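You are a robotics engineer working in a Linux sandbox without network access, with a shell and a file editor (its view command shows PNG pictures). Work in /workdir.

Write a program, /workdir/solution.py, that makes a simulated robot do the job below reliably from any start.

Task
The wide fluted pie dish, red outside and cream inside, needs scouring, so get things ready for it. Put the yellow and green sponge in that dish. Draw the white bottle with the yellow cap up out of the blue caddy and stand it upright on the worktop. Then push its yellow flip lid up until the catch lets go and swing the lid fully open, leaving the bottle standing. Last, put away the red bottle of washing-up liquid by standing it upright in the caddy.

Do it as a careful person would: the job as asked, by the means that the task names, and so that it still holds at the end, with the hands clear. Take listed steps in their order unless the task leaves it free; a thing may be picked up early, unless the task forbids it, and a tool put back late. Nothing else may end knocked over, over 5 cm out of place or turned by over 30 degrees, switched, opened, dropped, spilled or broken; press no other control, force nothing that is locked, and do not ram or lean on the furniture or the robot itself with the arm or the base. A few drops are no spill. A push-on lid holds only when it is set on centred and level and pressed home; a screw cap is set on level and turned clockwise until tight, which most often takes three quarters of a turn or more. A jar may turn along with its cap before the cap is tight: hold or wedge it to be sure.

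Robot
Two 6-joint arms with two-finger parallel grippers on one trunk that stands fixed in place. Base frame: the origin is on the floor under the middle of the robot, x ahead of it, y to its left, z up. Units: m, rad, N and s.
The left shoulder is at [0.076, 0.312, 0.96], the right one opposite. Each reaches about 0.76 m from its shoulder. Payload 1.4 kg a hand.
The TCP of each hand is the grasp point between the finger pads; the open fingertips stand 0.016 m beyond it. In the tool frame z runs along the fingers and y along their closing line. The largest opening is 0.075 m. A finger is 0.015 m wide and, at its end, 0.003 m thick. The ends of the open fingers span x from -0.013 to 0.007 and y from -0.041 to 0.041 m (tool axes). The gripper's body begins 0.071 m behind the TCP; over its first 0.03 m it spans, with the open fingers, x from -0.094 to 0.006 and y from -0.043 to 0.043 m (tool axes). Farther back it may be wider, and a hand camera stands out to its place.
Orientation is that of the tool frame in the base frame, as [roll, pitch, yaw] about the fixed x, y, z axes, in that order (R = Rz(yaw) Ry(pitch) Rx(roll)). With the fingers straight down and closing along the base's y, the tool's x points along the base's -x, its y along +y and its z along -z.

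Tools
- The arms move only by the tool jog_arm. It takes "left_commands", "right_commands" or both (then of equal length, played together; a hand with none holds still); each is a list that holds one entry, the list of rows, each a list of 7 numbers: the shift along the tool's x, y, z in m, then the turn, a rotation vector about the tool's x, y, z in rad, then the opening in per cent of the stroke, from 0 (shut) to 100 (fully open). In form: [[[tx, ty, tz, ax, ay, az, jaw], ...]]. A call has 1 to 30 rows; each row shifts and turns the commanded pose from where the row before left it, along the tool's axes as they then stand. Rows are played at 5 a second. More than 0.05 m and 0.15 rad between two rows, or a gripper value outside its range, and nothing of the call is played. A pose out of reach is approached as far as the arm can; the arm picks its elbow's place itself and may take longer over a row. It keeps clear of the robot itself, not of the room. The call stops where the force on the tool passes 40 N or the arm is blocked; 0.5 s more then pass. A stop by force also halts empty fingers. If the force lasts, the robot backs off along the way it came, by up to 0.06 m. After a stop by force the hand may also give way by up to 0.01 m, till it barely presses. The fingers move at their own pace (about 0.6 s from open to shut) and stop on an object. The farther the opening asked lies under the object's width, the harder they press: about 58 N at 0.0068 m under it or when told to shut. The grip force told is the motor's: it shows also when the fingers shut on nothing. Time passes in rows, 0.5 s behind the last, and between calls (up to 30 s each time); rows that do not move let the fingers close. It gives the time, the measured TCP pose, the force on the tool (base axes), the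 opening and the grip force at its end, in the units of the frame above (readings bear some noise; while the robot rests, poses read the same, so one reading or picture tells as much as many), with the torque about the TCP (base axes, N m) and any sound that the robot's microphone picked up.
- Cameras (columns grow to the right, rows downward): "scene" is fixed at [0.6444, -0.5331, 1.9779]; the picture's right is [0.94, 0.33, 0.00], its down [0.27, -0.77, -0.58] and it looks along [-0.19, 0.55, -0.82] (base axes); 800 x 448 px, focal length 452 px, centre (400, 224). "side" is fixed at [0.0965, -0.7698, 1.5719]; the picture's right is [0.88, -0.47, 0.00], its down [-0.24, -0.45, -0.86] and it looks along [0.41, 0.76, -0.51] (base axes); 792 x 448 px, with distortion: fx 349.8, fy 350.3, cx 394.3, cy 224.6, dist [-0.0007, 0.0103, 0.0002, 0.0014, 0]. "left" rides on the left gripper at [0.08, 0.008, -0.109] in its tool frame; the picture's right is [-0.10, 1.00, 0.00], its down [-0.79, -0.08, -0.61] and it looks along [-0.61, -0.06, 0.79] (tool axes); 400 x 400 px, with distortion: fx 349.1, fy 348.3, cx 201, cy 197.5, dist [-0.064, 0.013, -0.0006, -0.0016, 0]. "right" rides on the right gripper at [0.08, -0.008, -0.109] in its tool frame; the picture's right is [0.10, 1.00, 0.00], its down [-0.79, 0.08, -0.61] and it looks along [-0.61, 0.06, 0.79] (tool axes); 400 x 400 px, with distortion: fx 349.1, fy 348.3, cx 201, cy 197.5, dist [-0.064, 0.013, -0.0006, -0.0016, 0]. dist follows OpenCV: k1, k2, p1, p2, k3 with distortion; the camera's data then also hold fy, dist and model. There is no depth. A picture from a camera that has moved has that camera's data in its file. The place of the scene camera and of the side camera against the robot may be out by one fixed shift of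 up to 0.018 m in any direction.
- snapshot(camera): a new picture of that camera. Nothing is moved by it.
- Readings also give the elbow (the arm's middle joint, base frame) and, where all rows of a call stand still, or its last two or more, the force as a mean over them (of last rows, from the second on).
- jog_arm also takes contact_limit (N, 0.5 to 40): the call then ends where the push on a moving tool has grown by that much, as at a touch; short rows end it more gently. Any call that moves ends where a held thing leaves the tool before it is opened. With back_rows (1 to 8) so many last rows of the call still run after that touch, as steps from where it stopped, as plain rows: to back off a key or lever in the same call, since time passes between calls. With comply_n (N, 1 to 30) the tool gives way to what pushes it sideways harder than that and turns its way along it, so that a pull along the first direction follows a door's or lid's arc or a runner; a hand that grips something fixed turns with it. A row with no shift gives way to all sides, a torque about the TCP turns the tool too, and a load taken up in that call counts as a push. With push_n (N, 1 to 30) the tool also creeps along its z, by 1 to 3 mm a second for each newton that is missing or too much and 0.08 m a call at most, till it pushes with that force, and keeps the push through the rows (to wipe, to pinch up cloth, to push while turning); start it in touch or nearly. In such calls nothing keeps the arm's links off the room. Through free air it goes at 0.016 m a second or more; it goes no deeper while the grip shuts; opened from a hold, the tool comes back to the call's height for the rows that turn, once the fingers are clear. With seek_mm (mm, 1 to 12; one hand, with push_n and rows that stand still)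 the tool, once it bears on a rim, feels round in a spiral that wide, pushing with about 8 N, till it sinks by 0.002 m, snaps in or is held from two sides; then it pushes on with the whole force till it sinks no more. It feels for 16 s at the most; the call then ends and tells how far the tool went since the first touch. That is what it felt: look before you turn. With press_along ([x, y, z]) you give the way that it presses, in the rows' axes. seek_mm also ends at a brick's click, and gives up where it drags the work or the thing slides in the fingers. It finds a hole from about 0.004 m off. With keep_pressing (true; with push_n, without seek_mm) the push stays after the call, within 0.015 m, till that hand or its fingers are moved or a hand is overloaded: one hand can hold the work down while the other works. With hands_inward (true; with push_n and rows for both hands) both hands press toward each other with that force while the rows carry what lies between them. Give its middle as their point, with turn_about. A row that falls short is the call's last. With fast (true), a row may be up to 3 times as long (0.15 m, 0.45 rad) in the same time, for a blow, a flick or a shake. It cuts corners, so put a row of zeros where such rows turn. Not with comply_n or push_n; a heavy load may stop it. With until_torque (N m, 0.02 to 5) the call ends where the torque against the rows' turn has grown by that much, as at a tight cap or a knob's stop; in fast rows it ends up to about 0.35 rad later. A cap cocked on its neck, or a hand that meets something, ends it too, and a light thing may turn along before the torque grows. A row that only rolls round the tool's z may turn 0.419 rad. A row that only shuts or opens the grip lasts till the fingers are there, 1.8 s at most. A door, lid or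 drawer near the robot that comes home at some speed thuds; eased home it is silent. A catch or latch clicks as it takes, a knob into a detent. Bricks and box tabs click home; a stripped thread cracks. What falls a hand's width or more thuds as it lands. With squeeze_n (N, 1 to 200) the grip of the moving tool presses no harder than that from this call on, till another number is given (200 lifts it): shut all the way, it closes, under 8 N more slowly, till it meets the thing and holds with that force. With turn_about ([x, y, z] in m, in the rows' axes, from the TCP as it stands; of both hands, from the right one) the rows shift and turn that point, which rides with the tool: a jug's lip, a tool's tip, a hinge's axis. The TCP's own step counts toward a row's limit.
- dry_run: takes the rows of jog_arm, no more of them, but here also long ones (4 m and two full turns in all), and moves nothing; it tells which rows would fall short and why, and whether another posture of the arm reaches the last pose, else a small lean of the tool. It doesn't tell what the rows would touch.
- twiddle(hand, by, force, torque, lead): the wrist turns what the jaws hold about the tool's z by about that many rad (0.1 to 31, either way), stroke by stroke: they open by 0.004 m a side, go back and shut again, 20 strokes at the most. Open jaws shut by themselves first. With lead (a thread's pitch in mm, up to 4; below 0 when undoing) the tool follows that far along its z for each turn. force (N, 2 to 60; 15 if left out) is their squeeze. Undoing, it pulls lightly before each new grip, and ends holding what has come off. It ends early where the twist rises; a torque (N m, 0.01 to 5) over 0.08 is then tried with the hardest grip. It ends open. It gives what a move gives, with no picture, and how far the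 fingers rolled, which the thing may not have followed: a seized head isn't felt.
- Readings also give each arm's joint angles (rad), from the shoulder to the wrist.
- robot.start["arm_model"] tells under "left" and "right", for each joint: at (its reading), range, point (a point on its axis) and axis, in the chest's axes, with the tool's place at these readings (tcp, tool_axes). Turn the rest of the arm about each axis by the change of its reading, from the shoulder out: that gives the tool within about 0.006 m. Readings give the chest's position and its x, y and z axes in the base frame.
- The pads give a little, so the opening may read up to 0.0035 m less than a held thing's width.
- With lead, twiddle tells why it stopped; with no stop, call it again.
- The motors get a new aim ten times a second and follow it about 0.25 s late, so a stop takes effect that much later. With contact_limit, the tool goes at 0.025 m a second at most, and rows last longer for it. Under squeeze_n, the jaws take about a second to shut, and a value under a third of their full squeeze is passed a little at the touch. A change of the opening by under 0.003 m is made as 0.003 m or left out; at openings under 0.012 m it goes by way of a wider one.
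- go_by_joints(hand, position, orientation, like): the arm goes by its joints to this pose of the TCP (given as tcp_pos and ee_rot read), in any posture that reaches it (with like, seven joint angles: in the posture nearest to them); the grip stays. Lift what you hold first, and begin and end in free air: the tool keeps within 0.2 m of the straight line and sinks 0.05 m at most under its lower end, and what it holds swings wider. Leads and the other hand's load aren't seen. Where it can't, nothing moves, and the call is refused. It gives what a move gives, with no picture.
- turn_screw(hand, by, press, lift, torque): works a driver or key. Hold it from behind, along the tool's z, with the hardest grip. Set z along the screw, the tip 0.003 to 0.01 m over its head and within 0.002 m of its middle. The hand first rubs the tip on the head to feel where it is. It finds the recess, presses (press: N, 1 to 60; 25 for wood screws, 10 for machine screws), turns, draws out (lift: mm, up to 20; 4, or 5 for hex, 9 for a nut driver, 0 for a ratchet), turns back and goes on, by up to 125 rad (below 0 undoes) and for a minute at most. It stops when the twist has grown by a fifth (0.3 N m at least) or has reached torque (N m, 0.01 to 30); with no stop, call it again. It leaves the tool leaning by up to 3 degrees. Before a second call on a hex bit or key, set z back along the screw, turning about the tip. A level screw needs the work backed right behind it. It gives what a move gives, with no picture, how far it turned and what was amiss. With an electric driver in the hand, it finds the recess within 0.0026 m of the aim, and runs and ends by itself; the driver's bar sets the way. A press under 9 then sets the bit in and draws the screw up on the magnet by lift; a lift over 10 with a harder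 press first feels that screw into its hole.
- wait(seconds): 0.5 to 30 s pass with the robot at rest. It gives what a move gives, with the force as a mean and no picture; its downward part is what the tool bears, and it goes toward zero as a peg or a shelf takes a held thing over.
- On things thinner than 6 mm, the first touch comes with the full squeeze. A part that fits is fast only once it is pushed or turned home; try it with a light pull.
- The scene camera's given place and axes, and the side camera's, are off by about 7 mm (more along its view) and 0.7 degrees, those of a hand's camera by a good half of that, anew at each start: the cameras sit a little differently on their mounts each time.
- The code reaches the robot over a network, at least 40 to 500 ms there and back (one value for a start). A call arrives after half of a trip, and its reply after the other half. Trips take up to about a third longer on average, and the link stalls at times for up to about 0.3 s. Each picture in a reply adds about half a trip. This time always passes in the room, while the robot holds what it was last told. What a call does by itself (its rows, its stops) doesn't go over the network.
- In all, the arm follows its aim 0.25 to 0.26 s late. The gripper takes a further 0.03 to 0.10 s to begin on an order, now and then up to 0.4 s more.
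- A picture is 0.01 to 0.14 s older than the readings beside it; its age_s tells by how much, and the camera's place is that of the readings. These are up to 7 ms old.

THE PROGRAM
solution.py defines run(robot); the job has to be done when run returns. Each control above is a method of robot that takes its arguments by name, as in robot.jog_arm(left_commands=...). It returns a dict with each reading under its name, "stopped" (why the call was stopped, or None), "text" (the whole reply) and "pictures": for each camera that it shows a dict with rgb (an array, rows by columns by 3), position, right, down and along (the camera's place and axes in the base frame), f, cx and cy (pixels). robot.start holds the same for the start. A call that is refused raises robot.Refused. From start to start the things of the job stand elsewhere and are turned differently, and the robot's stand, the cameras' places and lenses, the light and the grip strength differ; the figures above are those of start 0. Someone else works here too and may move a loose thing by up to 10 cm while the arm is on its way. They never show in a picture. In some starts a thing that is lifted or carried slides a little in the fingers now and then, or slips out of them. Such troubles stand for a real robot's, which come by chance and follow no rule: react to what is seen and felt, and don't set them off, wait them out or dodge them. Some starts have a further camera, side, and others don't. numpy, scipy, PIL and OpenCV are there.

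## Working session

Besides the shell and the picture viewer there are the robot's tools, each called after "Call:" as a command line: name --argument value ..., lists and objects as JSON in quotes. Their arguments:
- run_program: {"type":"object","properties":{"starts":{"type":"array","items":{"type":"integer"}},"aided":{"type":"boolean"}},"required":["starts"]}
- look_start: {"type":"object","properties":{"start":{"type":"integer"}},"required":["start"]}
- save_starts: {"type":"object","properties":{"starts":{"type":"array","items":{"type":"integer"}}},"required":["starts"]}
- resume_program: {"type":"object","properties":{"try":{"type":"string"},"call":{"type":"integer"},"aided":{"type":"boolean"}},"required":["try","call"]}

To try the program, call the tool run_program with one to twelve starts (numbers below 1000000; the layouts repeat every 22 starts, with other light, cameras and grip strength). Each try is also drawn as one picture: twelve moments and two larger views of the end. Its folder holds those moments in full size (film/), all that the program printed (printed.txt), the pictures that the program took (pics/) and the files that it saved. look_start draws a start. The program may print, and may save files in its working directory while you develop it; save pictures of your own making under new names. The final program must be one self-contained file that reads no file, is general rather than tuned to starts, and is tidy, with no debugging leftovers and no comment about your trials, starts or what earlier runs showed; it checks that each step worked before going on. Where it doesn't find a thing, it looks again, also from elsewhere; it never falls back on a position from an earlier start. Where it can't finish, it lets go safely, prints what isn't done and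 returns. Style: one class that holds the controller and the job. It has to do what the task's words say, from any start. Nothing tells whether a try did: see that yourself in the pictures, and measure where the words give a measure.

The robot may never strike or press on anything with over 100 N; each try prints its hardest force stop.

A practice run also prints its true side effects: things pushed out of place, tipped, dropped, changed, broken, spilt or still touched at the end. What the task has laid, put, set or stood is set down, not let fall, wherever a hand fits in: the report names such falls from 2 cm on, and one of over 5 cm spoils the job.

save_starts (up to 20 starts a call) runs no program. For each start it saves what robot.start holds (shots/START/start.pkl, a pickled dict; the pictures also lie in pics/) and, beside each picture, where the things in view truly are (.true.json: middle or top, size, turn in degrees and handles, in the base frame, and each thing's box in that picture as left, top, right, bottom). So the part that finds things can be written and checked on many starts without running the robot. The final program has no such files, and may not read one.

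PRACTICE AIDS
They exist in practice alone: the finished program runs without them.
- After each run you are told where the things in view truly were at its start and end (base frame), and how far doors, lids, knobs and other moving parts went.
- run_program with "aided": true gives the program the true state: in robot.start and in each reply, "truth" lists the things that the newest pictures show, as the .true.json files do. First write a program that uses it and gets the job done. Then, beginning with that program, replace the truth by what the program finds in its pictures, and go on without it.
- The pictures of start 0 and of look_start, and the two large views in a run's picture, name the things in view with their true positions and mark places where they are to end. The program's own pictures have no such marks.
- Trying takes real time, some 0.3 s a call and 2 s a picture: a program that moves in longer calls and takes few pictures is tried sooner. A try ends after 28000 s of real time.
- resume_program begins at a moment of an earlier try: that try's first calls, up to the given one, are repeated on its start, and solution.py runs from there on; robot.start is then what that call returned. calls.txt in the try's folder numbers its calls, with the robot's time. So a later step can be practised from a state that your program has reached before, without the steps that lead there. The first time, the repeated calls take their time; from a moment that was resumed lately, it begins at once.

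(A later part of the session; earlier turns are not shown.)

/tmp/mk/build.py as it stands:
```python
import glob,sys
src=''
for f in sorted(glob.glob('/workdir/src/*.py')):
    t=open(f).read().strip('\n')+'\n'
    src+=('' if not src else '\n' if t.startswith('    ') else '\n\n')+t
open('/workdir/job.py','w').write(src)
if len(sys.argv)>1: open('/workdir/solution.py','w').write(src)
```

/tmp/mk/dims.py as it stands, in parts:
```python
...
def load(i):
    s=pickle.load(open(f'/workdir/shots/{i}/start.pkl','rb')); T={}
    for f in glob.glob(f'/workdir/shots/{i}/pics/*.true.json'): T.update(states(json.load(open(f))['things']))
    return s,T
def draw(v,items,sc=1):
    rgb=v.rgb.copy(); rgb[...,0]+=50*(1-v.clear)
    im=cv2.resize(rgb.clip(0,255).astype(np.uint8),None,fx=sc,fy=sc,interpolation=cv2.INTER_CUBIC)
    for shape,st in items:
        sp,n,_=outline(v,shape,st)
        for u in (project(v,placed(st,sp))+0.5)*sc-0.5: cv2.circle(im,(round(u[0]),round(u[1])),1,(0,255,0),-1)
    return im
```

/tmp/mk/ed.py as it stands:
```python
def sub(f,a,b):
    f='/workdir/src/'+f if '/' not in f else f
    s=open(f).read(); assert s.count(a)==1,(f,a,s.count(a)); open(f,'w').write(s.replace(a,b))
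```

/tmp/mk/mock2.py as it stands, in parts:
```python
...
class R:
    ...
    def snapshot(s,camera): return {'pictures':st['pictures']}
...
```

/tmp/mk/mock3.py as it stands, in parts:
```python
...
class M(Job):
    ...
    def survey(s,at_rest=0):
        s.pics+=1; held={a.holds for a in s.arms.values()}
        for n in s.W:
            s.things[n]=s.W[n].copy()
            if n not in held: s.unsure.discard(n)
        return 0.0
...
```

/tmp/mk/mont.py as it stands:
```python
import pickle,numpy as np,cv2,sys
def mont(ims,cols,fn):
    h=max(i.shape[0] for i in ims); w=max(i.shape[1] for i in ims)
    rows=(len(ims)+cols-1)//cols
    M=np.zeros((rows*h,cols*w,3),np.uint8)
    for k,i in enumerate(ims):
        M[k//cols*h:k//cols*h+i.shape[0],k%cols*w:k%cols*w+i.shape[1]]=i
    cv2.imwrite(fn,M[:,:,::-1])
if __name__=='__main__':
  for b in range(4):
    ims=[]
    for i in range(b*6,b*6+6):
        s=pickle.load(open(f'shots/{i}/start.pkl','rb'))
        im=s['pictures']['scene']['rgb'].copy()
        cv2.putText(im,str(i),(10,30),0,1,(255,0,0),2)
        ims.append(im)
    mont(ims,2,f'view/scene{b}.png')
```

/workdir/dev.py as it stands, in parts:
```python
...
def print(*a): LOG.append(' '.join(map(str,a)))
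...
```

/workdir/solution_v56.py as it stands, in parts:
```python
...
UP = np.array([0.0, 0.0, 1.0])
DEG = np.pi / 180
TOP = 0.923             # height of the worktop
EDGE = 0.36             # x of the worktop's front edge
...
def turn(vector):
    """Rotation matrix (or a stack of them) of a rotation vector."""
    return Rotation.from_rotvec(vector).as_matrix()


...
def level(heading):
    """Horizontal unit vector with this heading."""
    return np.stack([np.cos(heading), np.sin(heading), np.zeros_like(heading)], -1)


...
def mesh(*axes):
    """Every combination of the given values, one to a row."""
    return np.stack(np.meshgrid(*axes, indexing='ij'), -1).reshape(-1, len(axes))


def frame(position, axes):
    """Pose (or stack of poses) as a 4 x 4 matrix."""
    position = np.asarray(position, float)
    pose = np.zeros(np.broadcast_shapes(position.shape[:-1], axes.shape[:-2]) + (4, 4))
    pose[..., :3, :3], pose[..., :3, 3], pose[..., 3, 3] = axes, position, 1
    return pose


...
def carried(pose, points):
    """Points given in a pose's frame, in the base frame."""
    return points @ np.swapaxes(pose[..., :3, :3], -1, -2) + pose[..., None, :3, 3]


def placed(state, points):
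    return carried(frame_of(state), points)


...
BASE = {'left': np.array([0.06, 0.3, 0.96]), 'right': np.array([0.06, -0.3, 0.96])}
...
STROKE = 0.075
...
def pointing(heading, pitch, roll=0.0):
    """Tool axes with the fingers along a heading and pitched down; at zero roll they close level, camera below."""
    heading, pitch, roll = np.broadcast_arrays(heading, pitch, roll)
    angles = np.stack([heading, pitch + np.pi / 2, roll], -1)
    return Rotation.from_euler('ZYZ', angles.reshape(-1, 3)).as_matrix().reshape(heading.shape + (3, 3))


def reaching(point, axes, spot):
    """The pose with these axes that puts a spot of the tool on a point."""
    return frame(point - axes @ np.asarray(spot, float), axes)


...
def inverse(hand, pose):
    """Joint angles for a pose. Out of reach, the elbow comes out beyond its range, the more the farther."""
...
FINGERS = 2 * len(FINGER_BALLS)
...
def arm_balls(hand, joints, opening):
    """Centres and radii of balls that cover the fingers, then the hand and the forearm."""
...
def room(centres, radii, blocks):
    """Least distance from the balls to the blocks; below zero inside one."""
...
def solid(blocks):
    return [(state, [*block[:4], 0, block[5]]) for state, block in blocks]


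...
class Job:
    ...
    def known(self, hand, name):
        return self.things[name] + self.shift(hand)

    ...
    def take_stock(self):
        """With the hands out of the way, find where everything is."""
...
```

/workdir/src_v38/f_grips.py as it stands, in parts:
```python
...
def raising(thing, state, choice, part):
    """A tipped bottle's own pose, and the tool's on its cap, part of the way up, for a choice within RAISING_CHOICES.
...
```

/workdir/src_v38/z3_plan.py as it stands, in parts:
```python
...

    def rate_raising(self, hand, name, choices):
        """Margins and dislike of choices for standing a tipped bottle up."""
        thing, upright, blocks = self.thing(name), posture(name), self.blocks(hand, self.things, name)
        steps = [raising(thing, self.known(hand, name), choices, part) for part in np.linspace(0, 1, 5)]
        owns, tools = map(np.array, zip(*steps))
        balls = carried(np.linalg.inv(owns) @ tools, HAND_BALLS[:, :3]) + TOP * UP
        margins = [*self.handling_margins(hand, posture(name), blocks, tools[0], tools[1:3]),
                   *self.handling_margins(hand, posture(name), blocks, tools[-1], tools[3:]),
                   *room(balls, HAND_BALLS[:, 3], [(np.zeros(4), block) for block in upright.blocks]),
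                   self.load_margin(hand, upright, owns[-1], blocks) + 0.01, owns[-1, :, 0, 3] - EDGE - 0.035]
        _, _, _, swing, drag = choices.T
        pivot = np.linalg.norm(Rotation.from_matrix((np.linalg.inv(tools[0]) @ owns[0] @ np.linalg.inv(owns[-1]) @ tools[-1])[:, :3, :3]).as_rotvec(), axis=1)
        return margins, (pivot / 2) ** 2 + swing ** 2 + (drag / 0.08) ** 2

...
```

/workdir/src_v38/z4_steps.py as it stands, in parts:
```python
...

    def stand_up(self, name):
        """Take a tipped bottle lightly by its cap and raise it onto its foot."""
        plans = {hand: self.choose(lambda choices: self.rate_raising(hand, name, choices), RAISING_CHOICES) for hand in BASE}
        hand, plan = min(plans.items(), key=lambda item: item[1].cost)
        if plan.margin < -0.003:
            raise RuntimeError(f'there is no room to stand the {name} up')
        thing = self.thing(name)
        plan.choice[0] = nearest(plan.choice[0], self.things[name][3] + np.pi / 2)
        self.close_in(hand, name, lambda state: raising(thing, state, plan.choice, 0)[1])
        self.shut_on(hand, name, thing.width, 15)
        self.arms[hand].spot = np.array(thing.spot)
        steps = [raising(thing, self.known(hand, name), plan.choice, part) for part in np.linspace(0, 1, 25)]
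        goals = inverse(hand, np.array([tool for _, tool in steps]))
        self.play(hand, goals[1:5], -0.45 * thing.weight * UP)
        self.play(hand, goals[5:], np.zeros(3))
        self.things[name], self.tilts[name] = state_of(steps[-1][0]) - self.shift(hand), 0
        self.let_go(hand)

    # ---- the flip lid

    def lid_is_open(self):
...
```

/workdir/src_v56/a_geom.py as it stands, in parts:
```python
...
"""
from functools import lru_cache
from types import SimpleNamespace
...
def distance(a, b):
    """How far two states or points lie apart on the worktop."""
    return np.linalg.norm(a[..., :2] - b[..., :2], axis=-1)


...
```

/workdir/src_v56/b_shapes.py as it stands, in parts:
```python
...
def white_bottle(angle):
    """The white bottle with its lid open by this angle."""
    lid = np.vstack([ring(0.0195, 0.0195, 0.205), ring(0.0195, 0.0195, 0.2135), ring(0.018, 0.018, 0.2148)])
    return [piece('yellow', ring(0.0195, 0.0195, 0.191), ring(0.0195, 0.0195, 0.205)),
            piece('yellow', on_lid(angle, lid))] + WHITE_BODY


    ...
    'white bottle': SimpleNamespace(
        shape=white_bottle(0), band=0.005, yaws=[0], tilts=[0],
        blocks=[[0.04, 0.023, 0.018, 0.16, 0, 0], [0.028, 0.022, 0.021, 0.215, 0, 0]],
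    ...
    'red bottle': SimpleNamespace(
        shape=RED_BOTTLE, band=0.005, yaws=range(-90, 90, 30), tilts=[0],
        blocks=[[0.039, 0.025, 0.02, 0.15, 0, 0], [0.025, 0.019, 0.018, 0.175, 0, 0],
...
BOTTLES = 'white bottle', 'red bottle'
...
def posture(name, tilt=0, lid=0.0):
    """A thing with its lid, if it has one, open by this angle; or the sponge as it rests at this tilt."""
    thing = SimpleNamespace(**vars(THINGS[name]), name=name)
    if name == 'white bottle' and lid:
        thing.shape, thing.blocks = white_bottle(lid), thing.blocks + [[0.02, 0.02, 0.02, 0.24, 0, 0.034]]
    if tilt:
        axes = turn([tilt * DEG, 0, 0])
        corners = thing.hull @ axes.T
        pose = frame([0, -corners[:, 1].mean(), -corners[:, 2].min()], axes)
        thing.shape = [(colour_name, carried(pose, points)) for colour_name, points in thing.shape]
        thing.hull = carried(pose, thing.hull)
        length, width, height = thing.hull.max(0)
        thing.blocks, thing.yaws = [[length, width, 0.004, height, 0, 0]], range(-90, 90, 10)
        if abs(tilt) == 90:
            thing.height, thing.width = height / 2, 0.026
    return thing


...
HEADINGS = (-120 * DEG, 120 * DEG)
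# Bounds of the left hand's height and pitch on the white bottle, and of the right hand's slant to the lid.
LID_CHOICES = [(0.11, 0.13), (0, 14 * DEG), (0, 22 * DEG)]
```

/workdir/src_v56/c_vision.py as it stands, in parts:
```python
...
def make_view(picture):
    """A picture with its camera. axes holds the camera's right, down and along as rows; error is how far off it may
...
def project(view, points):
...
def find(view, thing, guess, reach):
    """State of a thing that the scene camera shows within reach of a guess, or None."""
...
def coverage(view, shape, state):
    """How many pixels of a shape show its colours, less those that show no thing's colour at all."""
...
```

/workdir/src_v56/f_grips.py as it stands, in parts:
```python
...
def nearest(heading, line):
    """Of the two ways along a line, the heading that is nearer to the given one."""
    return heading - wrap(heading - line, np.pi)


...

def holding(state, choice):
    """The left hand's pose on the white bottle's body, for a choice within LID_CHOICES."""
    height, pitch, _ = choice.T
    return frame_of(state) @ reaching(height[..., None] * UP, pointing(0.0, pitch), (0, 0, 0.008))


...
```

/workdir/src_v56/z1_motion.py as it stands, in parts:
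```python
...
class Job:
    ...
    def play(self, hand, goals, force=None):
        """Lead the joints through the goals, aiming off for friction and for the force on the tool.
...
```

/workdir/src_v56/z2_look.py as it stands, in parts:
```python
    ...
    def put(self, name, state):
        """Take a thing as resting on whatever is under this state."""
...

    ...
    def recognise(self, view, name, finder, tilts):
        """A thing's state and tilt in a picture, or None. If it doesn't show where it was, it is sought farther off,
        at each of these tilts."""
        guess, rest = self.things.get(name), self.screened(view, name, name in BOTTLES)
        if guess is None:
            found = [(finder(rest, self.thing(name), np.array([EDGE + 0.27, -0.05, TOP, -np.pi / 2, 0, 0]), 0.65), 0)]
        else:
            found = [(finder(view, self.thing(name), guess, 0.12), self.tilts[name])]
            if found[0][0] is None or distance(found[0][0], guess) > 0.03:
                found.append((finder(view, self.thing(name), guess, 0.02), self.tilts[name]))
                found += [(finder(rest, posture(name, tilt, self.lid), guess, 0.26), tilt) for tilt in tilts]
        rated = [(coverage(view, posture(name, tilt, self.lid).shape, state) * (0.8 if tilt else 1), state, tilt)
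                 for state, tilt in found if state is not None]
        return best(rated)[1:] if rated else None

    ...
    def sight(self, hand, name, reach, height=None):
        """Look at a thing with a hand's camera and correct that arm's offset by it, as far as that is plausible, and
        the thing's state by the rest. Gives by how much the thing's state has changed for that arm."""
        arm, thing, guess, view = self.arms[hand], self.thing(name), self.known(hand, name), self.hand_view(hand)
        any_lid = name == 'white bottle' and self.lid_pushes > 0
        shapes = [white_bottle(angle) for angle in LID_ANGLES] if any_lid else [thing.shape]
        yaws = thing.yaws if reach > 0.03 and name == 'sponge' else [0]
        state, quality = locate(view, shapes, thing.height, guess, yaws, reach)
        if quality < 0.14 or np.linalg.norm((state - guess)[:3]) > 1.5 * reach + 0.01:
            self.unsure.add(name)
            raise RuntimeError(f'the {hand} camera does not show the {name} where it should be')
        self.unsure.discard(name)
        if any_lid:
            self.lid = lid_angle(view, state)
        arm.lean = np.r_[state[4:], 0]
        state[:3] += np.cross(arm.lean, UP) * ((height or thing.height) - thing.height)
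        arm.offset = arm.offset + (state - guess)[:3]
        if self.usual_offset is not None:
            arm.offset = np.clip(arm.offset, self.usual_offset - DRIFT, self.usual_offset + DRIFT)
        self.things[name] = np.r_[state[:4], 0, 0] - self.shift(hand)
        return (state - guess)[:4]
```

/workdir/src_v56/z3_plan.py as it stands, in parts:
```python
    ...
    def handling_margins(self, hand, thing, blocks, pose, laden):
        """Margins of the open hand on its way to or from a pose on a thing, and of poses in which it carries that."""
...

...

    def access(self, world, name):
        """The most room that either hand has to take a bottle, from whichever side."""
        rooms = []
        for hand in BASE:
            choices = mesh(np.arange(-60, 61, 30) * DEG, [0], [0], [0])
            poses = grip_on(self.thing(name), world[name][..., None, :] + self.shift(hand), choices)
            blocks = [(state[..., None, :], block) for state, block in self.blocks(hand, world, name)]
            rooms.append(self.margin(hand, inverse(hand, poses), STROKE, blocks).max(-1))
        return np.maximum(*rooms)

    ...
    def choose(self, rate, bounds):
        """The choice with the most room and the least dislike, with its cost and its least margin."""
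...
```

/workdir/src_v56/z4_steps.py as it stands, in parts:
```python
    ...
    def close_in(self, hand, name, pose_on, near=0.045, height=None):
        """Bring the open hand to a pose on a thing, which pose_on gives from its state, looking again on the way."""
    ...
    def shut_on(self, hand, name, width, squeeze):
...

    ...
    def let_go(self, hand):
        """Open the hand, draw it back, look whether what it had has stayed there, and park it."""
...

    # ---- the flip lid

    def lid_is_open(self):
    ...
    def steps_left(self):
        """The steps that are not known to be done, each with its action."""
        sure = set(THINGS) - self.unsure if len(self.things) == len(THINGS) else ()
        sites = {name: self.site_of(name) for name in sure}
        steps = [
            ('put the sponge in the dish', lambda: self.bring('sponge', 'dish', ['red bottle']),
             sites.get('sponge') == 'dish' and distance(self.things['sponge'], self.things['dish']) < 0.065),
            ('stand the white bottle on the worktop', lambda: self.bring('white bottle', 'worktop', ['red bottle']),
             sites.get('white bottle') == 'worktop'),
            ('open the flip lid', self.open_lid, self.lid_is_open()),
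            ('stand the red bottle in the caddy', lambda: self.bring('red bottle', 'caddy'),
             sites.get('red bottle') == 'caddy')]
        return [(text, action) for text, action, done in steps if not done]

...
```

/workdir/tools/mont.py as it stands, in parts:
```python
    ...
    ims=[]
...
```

```bash
cd /workdir && cat > solution.py <<'E'
import numpy as np
from scipy.spatial.transform import Rotation as R
def run(robot):
    s=robot.start
    robot.snapshot(camera='left')
    r=robot.snapshot(camera='scene')
    t=r.get('truth'); t=t['things'] if isinstance(t,dict) else t
    A=R.from_euler('xyz',r['left_ee_rot']).as_matrix() if 'left_ee_rot' in r else R.from_euler('xyz',s['left_ee_rot']).as_matrix()
    p=np.array(r.get('left_tcp_pos',s.get('left_tcp_pos')))
    for x in t:
        if 'cream' in x['name']: print(x['name'],x.get('tilt'),((x['centre']-p)@A*1e3).round(0))
    print(p,r.get('left_finger_gap'),r.get('left_grasp_force'))
E
```

```text
(no output)
```

Call:
resume_program --try "056_start133" --call 48 --aided true

```text
start 133: the program ran to its end; ended at 107 s after 2 calls; force stops 0; side effects: cream cleaner is still touched; cream cleaner lid is still touched; picture: runs/060_start133/film.png
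truly, at the start (base frame, m): sponge middle [0.412, -0.03, 0.939]; pie dish middle [0.653, -0.165, 0.945], turned -88.0 degrees; cream cleaner middle [0.541, 0.198, 1.03], turned -90.0 degrees; main worktop top [0.74, -0.06, 0.923], turned -90.0 degrees; cream cleaner flip lid middle [0.541, 0.198, 1.137], turned to -0.0 degrees (shut 0.0, open 150.0); washing-up liquid middle [0.421, -0.188, 1.035], turned -99.0 degrees; carry caddy middle [0.6, 0.288, 1.028], turned -90.0 degrees; grey-blue bowl middle [0.55, -0.502, 0.965], turned -90.0 degrees; cutlery drawer middle [0.575, 0.499, 0.718], slid to 0.0 (shut 0.0, open 0.42)
truly, at the end (base frame, m): sponge middle [0.663, -0.188, 0.946]; pie dish middle [0.653, -0.165, 0.945], turned -88.0 degrees; cream cleaner middle [0.419, 0.037, 1.204], turned -96.0 degrees; main worktop top [0.74, -0.06, 0.923], turned -90.0 degrees; cream cleaner flip lid middle [0.417, 0.041, 1.311], turned to 0.2 degrees (shut 0.0, open 150.0); washing-up liquid middle [0.421, -0.188, 1.035], turned -99.0 degrees; carry caddy middle [0.6, 0.288, 1.028], turned -90.0 degrees; grey-blue bowl middle [0.55, -0.502, 0.965], turned -90.0 degrees
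truly, parts that move: cream cleaner flip lid turns from 0 (shut) to 150 (open) degrees: -0 at the start, -0 to 0.2 on the way, 0.2 at the end; cutlery drawer slides from 0 (shut) to 420 (open) mm: 0 at the start, 0 to 0 on the way, 0 at the end
cream cleaner 2 [103.  -3.  12.]
cream cleaner flip lid None [-3. -3.  1.]
[0.417  0.044  1.3077] None None
```

Call:
resume_program --try "056_start133" --call 42 --aided true

```text
start 133: the program ran to its end; ended at 99 s after 2 calls; force stops 0; side effects: cream cleaner is still touched; cream cleaner lid is still touched; picture: runs/061_start133/film.png
truly, at the start (base frame, m): sponge middle [0.412, -0.03, 0.939]; pie dish middle [0.653, -0.165, 0.945], turned -88.0 degrees; cream cleaner middle [0.541, 0.198, 1.03], turned -90.0 degrees; main worktop top [0.74, -0.06, 0.923], turned -90.0 degrees; cream cleaner flip lid middle [0.541, 0.198, 1.137], turned to -0.0 degrees (shut 0.0, open 150.0); washing-up liquid middle [0.421, -0.188, 1.035], turned -99.0 degrees; carry caddy middle [0.6, 0.288, 1.028], turned -90.0 degrees; grey-blue bowl middle [0.55, -0.502, 0.965], turned -90.0 degrees; cutlery drawer middle [0.575, 0.499, 0.718], slid to 0.0 (shut 0.0, open 0.42)
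truly, at the end (base frame, m): sponge middle [0.663, -0.188, 0.946]; pie dish middle [0.653, -0.165, 0.945], turned -88.0 degrees; cream cleaner middle [0.542, 0.198, 1.03], turned -90.0 degrees; main worktop top [0.74, -0.06, 0.923], turned -90.0 degrees; cream cleaner flip lid middle [0.541, 0.198, 1.137], turned to -0.0 degrees (shut 0.0, open 150.0); washing-up liquid middle [0.421, -0.188, 1.035], turned -99.0 degrees; carry caddy middle [0.6, 0.288, 1.028], turned -90.0 degrees; clear clip box middle [0.86, 0.248, 0.969], turned -90.0 degrees; grey-blue bowl middle [0.55, -0.502, 0.965], turned -90.0 degrees; front lid clip middle [0.875, 0.01, 0.929], turned to 0.0 degrees (shut 0.0, open 90.0)
truly, parts that move: cream cleaner flip lid turns from 0 (shut) to 150 (open) degrees: -0 at the start, -0 to -0 on the way, -0 at the end; cutlery drawer slides from 0 (shut) to 420 (open) mm: 0 at the start, 0 to 0 on the way, 0 at the end; kitchen scale tare button slides from 0 (shut) to 2 (open) mm: -0 at the start, -0 to -0 on the way, -0 at the end; front lid clip turns from 0 (shut) to 90 (open) degrees: 0 at the start, 0 to 0 on the way, 0 at the end; right lid clip turns from 0 (shut) to 90 (open) degrees: 0 at the start, 0 to 0 on the way, 0 at the end; left lid clip turns from 0 (shut) to 90 (open) degrees: 0 at the start, 0 to 0 on the way, 0 at the end; back lid clip turns from 0 (shut) to 90 (open) degrees: 0 at the start, 0 to 0 on the way, 0 at the end
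cream cleaner 0 [99. -1. 13.]
cream cleaner flip lid None [-7.  2. -1.]
[0.5403 0.1966 1.1298] None None
```

Call:
resume_program --try "056_start133" --call 45 --aided true

```text
start 133: the program ran to its end; ended at 103 s after 2 calls; force stops 0; side effects: cream cleaner is still touched; cream cleaner lid is still touched; picture: runs/062_start133/film.png
truly, at the start (base frame, m): sponge middle [0.412, -0.03, 0.939]; pie dish middle [0.653, -0.165, 0.945], turned -88.0 degrees; cream cleaner middle [0.541, 0.198, 1.03], turned -90.0 degrees; main worktop top [0.74, -0.06, 0.923], turned -90.0 degrees; cream cleaner flip lid middle [0.541, 0.198, 1.137], turned to -0.0 degrees (shut 0.0, open 150.0); washing-up liquid middle [0.421, -0.188, 1.035], turned -99.0 degrees; carry caddy middle [0.6, 0.288, 1.028], turned -90.0 degrees; grey-blue bowl middle [0.55, -0.502, 0.965], turned -90.0 degrees; cutlery drawer middle [0.575, 0.499, 0.718], slid to 0.0 (shut 0.0, open 0.42)
truly, at the end (base frame, m): sponge middle [0.663, -0.188, 0.946]; pie dish middle [0.653, -0.165, 0.945], turned -88.0 degrees; cream cleaner middle [0.538, 0.197, 1.17], turned -90.0 degrees; main worktop top [0.74, -0.06, 0.923], turned -90.0 degrees; cream cleaner flip lid middle [0.541, 0.197, 1.278], turned to 0.0 degrees (shut 0.0, open 150.0); washing-up liquid middle [0.421, -0.188, 1.035], turned -99.0 degrees; carry caddy middle [0.6, 0.288, 1.028], turned -90.0 degrees; grey-blue bowl middle [0.55, -0.502, 0.965], turned -90.0 degrees; clear clip box middle [0.86, 0.248, 0.969], turned -90.0 degrees
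truly, parts that move: cream cleaner flip lid turns from 0 (shut) to 150 (open) degrees: -0 at the start, -0 to -0 on the way, 0 at the end; cutlery drawer slides from 0 (shut) to 420 (open) mm: 0 at the start, 0 to 0 on the way, 0 at the end; front lid clip turns from 0 (shut) to 90 (open) degrees: 0 at the start, 0 to 0 on the way, 0 at the end
cream cleaner 2 [103.  -3.  12.]
cream cleaner flip lid None [-4.  1.  0.]
[0.5401 0.1963 1.2738] None None
```

```bash
cd /workdir && python3 - <<'E'
import sys,glob,cv2; sys.path.insert(0,'tools')
from mont import mont
ims=[]
for r in ('061','062','060'):
    f=sorted(glob.glob(f'runs/{r}*/pics/*left.png'))[-1]; im=cv2.imread(f)[:,:,::-1].copy(); cv2.putText(im,r,(5,18),0,0.55,(255,0,255),2); ims.append(im)
mont(ims,3,'view/p.png')
E
```

```text
(no output)
```

View /workdir/view/p.png

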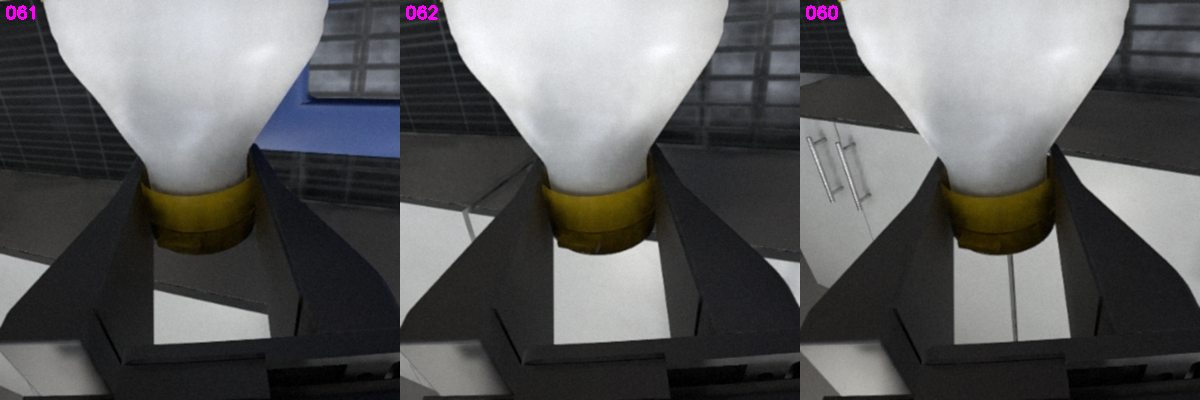

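```bash
cd /workdir && cp solution_v56.py solution.py && python3 - <<'E'
import sys; sys.path.insert(0,'tools')
from ed import sub
sub('src/b_shapes.py','''    """A thing with its lid, if it has one, open by this angle; or the sponge as it rests at this tilt."""
''','''    """A thing with its lid, if it has one, open by this angle; or as it lies at this tilt. A fallen bottle has its
    cap over the origin and its foot toward y, and is tilted about its own axis."""
''')
sub('src/b_shapes.py','''    if tilt:
        axes = turn([tilt * DEG, 0, 0])
''','''    if tilt and name in BOTTLES:
        axes = turn([90 * DEG, 0, 0]) @ turn(tilt * DEG * UP)
        width, _, radius = (thing.hull @ axes.T).max(0)
        pose = frame([0, thing.height, radius], axes)
        thing.shape = [(colour_name, carried(pose, points)) for colour_name, points in thing.shape]
        thing.blocks = [[width, 0.085, 0.01, 2 * radius, 0, 0.118], [0.02, 0.03, 0.01, radius + 0.02, 0, 0.008]]
        thing.length, thing.height, thing.yaws = thing.height, radius, range(-180, 180, 10)
        thing.weight, thing.squeeze, thing.band = thing.weight * thing.middle / thing.length, 15, 0.007
    elif tilt:
        axes = turn([tilt * DEG, 0, 0])
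''')
sub('src/b_shapes.py',"shape=white_bottle(0), band=0.005, yaws=[0], tilts=[0],","shape=white_bottle(0), band=0.005, yaws=[0], tilts=[0, 90, 180],")
sub('src/b_shapes.py',"yaws=range(-90, 90, 30), tilts=[0],","yaws=range(-90, 90, 30), tilts=[0, 90, 180],")
sub('src/b_shapes.py','''(0, 22 * DEG)]
''','''(0, 22 * DEG)]

# Bounds of a hand's heading, pitch and roll on a fallen bottle's cap, and of its pitch once the bottle stands.
RAISE_CHOICES = [HEADINGS, (35 * DEG, 110 * DEG), (-30 * DEG, 30 * DEG), (-5 * DEG, 50 * DEG)]
''')
sub('src/f_grips.py','''def holding(state, choice):''','''def raising(thing, state, choice, part=0.0):
    """The tool's pose on a fallen bottle's cap, this part of the way up, for a choice within RAISE_CHOICES."""
    heading, first, roll, last = choice.T
    heading, edge = nearest(heading, state[3] + np.pi / 2), np.array([0, thing.length, 0])
    cap = edge + turn([-part * np.pi / 2, 0, 0]) @ (thing.height * UP - edge)
    axes = turn((1 - part) * roll[..., None] * level(heading)) @ pointing(heading, first + part * (last - first))
    return reaching(placed(state, cap[None])[0], axes, thing.spot)


def holding(state, choice):''')
sub('src/z3_plan.py','''    def access(self, world, name):''','''    def rate_raising(self, hand, name, choices):
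        """Margins and dislike of choices for standing a fallen bottle up."""
        thing, blocks = self.thing(name), self.blocks(hand, self.things, name)
        poses = np.stack([raising(thing, self.known(hand, name), choices, part) for part in np.linspace(0, 1, 6)])
        centres, radii = arm_balls(hand, inverse(hand, poses[0]), STROKE)
        return [*self.handling_margins(hand, thing, blocks, poses[0], poses[1:-1]),
                *self.handling_margins(hand, thing, blocks, poses[-1], poses[-1:]),
                room(centres[:, FINGERS:], radii[FINGERS:], self.blocks(hand, self.things))], (choices[:, 2] / 0.5) ** 2

    def access(self, world, name):''')
E
python3 tools/build.py; cat > tools/feas2.py <<'E'
from mock3 import *
rng=np.random.default_rng(0); res=[]
def best_of(m,n): return max(((m.choose(lambda c:m.rate_raising(h,n,c),RAISE_CHOICES),h) for h in BASE),key=lambda p:-p[0].cost)
for lay,n,tilt,s in ((1,'white bottle',90,[0.419,0.272,TOP,np.radians(183),0,0]),(21,'red bottle',180,[0.79,-0.2,TOP,np.radians(66),0,0]),(14,'red bottle',180,[0.405,-0.29,TOP,np.radians(-40),0,0])):
    m=M(lay); m.survey(); m.things[n]=np.array(s); m.tilts[n]=tilt; m.things['sponge'][:2]=m.things['dish'][:2]
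    p,h=best_of(m,n); print(lay,n,h,np.degrees(p.choice).round(),round(p.margin*1e3),np.argmin(m.rate_raising(h,n,p.choice[None])[0]))
for k in range(150):
    m=M(k%22); m.survey(); n='red bottle'; m.take_stock(); s=m.things[n].copy()
    if k%2: s[:2]=rng.uniform([0.44,-0.3],[0.6,0.0])
    m.things['sponge'][:2]=m.things['dish'][:2]
    if k%3: m.things['white bottle'][:2]=[0.44,-0.09]
    a=rng.uniform(-np.pi,np.pi); s[:3]+=level(a)*0.24; s[3]=a+np.pi/2; m.tilts[n]=180; m.things[n]=s
    pts=placed(s,mesh([-0.035,0.035],np.linspace(0,0.2,8),[0.02]))
    if room(pts,0.0,solid(m.blocks('left',m.things,n)[:-1]))<0: res.append('hits'); continue
    if pts[:,0].mean()<EDGE+0.01: res.append('off'); continue
    p,h=best_of(m,n); res.append('ok' if p.margin>0 else 'no'); print(k,s[:2].round(2),round(np.degrees(a)),h,np.degrees(p.choice).round(),round(p.margin*1e3),np.argmin(m.rate_raising(h,n,p.choice[None])[0]))
print({r:res.count(r) for r in set(res)})
E
cd tools && OMP_NUM_THREADS=1 python3 feas2.py
```

```text
1 white bottle left [-46.  68.  21.  16.] 3 0
21 red bottle right [-82.  37.  30.  -5.] -38 0
14 red bottle right [84. 60. -2. 10.] 30 11
6 [ 0.36 -0.06] 129 left [-58.  63.   0.  -5.] 30 11
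7 [ 0.34 -0.3 ] -117 right [115.  70.  -8.  20.] -18 10
16 [ 0.32 -0.44] -131 right [110.  56. -15.  19.] 21 0
22 [ 0.65 -0.4 ] -39 right [-114.   49.   -8.   14.] -51 0
29 [ 0.34 -0.31] -161 right [55. 35. -1. 25.] 27 11
32 [ 0.5  -0.47] -72 right [-120.   70.   18.   49.] -129 9
33 [ 0.32 -0.15] 159 right [ 3. 58.  2. 16.] 29 11
34 [ 0.61 -0.45] -49 right [ 12.  57. -10.  18.] -58 0
37 [ 0.81 -0.26] -27 right [12. 35. 30.  8.] -43 3
39 [ 0.83 -0.07] -14 right [65. 35. 30. 12.] -84 3
42 [ 0.64 -0.33] -31 right [-39.  50. -13.  16.] -26 0
45 [0.32 0.03] 168 left [66. 63. -1.  5.] 31 11
47 [0.35 0.06] 165 left [-28.  64.  -1.  21.] 31 11
52 [ 0.45 -0.47] -84 right [-103.   55.   30.   50.] -144 9
57 [ 0.68 -0.05] 5 right [ 3. 46. 30. -5.] -27 11
60 [ 0.61 -0.46] -56 right [-76.  56.  -3.  16.] -93 9
62 [ 0.43 -0.4 ] -87 left [-14.  35.  30.  17.] -73 3
63 [ 0.44 -0.27] -99 right [ 11.  86. -15.  12.] 25 11
65 [ 0.71 -0.04] 19 right [-11.  35.  30.  30.] -44 11
66 [ 0.37 -0.03] 111 left [-87.  66.   2.  -5.] 32 11
80 [ 0.57 -0.45] -43 right [-55.  52. -24.  19.] -61 0
85 [ 0.28 -0.19] 178 right [-41.  59.   1.  40.] 28 7
86 [ 0.53 -0.42] -66 left [-119.   35.   30.   -5.] -131 0
92 [0.47 0.04] 77 left [-120.   65.   25.   14.] -23 7
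94 [ 0.73 -0.16] 22 right [ 43.  39. -27.  -5.] -42 11
100 [ 0.56 -0.49] -65 right [-100.   59.    0.   25.] -144 9
113 [ 0.42 -0.36] -121 right [120. 103. -30.  20.] -49 0
114 [0.53 0.02] 63 right [100.  63. -17.  15.] 9 0
115 [ 0.72 -0.15] -14 right [-68.  42.  30.  29.] -37 11
118 [ 0.35 -0.46] -109 right [-16.  99. -30.  26.] -114 9
120 [ 0.33 -0.46] -114 right [ 31.  85. -30.  24.] -88 9
121 [ 0.83 -0.09] -7 right [74. 35. 30.  4.] -80 0
123 [0.33 0.02] 149 left [15. 65. -0. 12.] 31 11
132 [ 0.61 -0.43] -50 right [-105.   59.   -4.   19.] -66 0
133 [ 0.32 -0.29] -139 right [115.  35.  -3.   5.] 0 7
134 [ 0.62 -0.38] -33 right [-54.  52. -16.  21.] -34 0
138 [ 0.37 -0.05] 124 left [-82.  62.   1.  -5.] 30 11
141 [ 0.8  -0.06] -9 right [-56.  35.  30.  -5.] -61 0
148 [ 0.31 -0.43] -136 right [  4.  62. -11.  22.] 28 0
{'hits': 76, 'ok': 13, 'no': 26, 'off': 35}
```

```bash
cd /workdir && python3 - <<'E'
import sys; sys.path.insert(0,'tools')
from ed import sub
sub('src/z4_steps.py','''    # ---- the flip lid
''','''    def stand_up(self, name):
        """Pinch a fallen bottle's cap so lightly that it pivots in the pads, and raise it about its foot's edge."""
        plans = {hand: self.choose(partial(self.rate_raising, hand, name), RAISE_CHOICES) for hand in BASE}
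        hand = min(plans, key=lambda hand: plans[hand].cost)
        thing, choice = self.thing(name), plans[hand].choice
        if plans[hand].margin < 0:
            raise RuntimeError(f'there is no room to stand the {name} up')
        choice[0] = nearest(choice[0], self.things[name][3] + np.pi / 2)
        self.close_in(hand, name, lambda state: raising(thing, state, choice))
        self.shut_on(hand, name, thing.width, thing.squeeze)
        poses = np.stack([raising(thing, self.known(hand, name), choice, part) for part in np.linspace(0, 1, 31)])
        for goals, borne in zip(np.split(inverse(hand, poses), [4, 20, 28]), (1, 1, 0, 0)):
            self.play(hand, goals, -borne * thing.weight * UP)
        yaw = nearest(-np.pi / 2, self.things[name][3] + self.tilts[name] * DEG)
        self.tilts[name] = 0
        self.put(name, np.r_[poses[-1, :3, 3] - self.arms[hand].offset, yaw])
        self.let_go(hand)

    # ---- the flip lid
''')
sub('src/a_geom.py','import lru_cache','import lru_cache, partial')
sub('src/z4_steps.py','''for name in sure}
        steps = [
''','''for name in sure if name == 'sponge' or not self.tilts[name]}
        steps = [
            *[(f'stand the fallen {name} up', partial(self.stand_up, name), not self.tilts[name]) for name in BOTTLES],
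''')
sub('src/z2_look.py','''            if found[0][0] is None or distance(found[0][0], guess) > 0.03:
''','''            if found[0][0] is None or distance(found[0][0], guess) > 0.03 or tilts and name in self.unsure:
''')
sub('src/z2_look.py','''        yaws = thing.yaws if reach > 0.03 and name == 'sponge' else [0]
''','''        yaws = thing.yaws if reach > 0.03 and name == 'sponge' else [0]
''')
E
python3 tools/build.py; cat > tools/lying.py <<'E'
"""lying.py RUN PIC NAME X Y: what the scene finder makes of a bottle at each tilt"""
from dims import *
from PIL import Image
def pic(f):
    d=json.load(open(f[:-4]+'.json')); d['rgb']=np.array(Image.open(f).convert('RGB')); return d
if __name__=='__main__':
  ims=[]
  for run,k,n,g in (('056_start133',70,'white bottle',(0.42,0.03)),('048_start65',200,'red bottle',(0.59,-0.12)),('021_start14',170,'red bottle',(0.555,-0.11))):
    fs=sorted(glob.glob(f'/workdir/runs/{run}/pics/*_scene.png')); f=[x for x in fs if int(x.split('/')[-1][:3])>=k]; f=(f or fs[-1:])[0]
    v=make_view(pic(f)); items=[]
    for tilt in (0,90,180):
        t=time.time(); th=posture(n,tilt); s=find(v,th,np.array([*g,TOP,-np.pi/2,0,0]),0.26)
        print(f[-30:],tilt,None if s is None else (s[:2],np.degrees(s[3]).round(),coverage(v,th.shape,s)),round(time.time()-t,1))
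        if s is not None: items.append((th.shape,s))
    u=project(v,np.array([[*g,TOP]]))[0].astype(int)
    for it in items or [None]:
        im=draw(v,[it] if it else [],3); ims.append(np.pad(im,((300,300),(300,300),(0,0)))[3*u[1]+60:3*u[1]+540,3*u[0]+60:3*u[0]+540])
  mont(ims,4,'/workdir/view/p.png')
E
cd tools; python3 lying.py
```

```text
56_start133/pics/072_scene.png 0 None 0.2
56_start133/pics/072_scene.png 90 (array([0.4175, 0.1386]), np.float64(31.0), np.float32(582.0)) 2.1
56_start133/pics/072_scene.png 180 (array([0.4237, 0.1517]), np.float64(-11.0), np.float32(178.0)) 2.0
048_start65/pics/219_scene.png 0 None 0.6
048_start65/pics/219_scene.png 90 (array([ 0.7833, -0.1889]), np.float64(60.0), np.float32(592.0)) 2.7
048_start65/pics/219_scene.png 180 (array([ 0.7964, -0.2034]), np.float64(64.0), np.float32(791.0)) 2.7
021_start14/pics/176_scene.png 0 None 0.6
021_start14/pics/176_scene.png 90 None 3.5
021_start14/pics/176_scene.png 180 (array([ 0.4326, -0.2919]), np.float64(-20.0), np.float32(467.0)) 3.0
```

View /workdir/view/p.png

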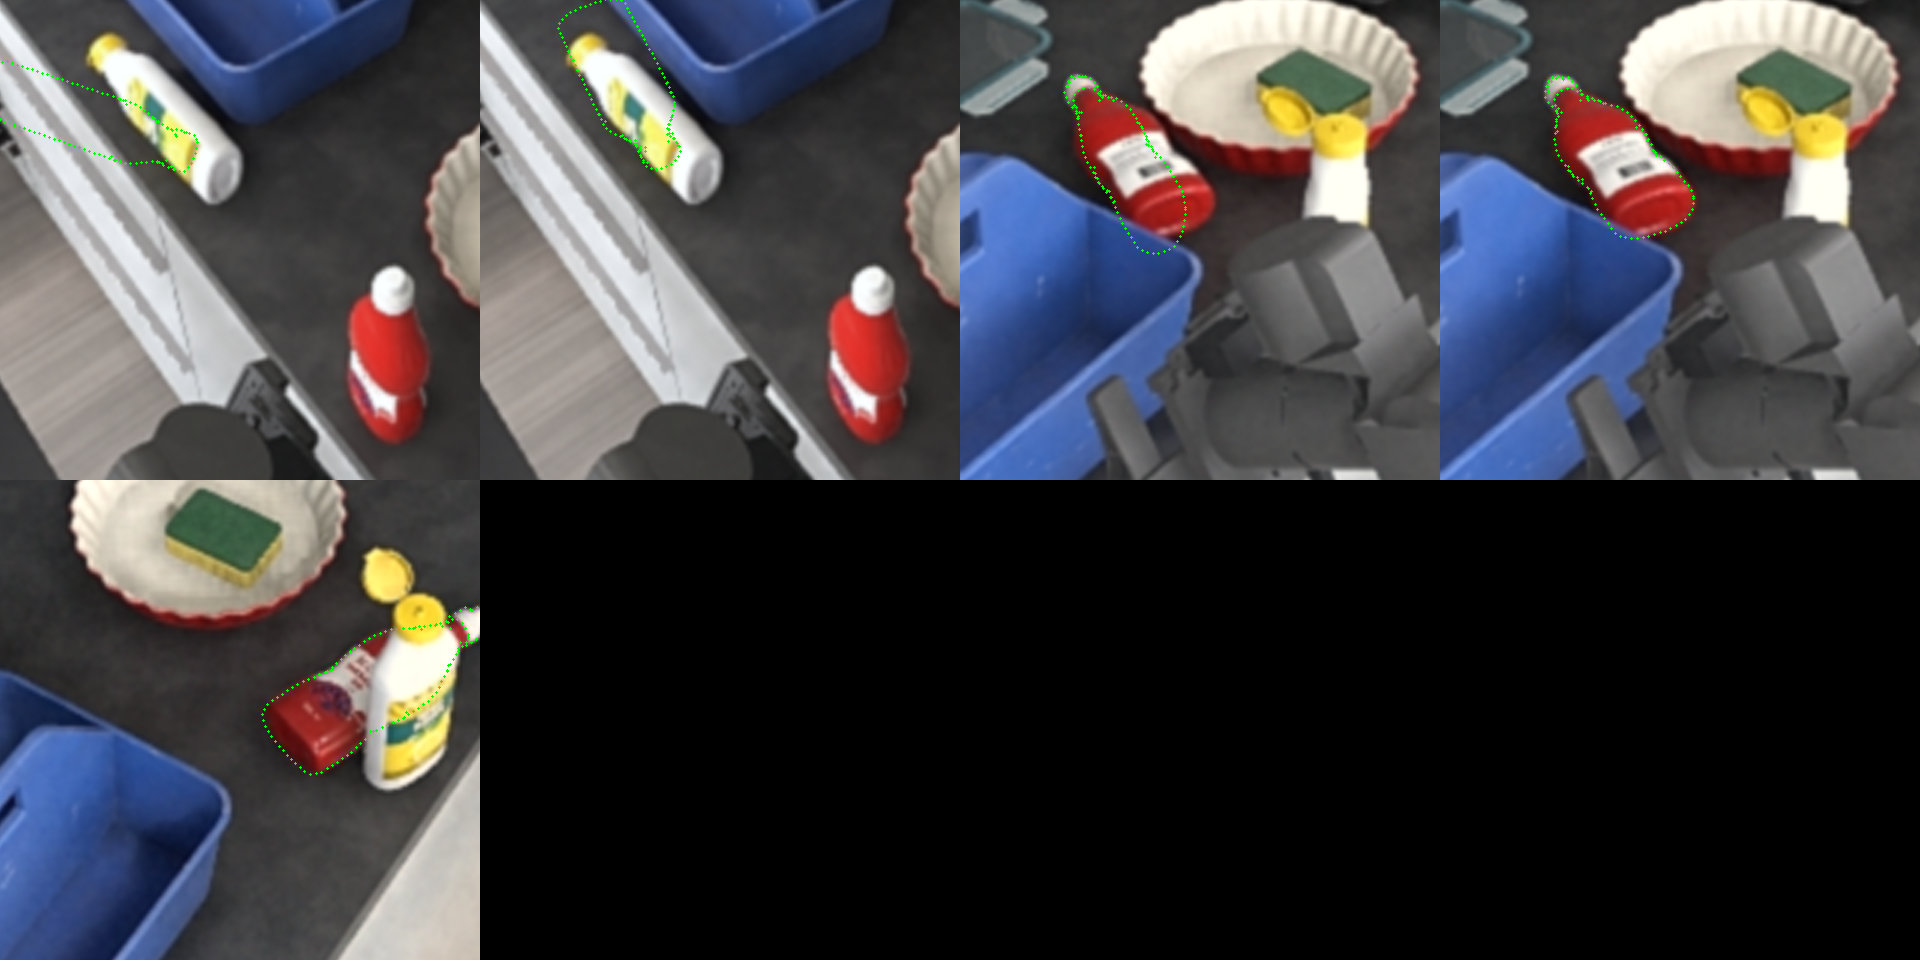

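```bash
cd /workdir && cmp solution.py solution_v56.py && echo same && ls && wc -l solution.py && ls src src_v56
```

```text
same
__pycache__
data
dev.py
devlib.py
exp.py
exp1.py
exp2.py
job.py
job_old.py
looks.py
pics
runs
shots
solution.py
solution_v49.py
solution_v50.py
solution_v53.py
solution_v56.py
src
src_old
src_v18
src_v21
src_v32
src_v33
src_v35
src_v38
src_v39
src_v40pre
src_v47
src_v48
src_v50
src_v53
src_v56
start0
t_rel.py
tools
view
1531 solution.py
src:
a_geom.py
b_shapes.py
c_vision.py
d_arm.py
e_room.py
f_grips.py
z1_motion.py
z2_look.py
z3_plan.py
z4_steps.py

src_v56:
a_geom.py
b_shapes.py
c_vision.py
d_arm.py
e_room.py
f_grips.py
z1_motion.py
z2_look.py
z3_plan.py
z4_steps.py
```

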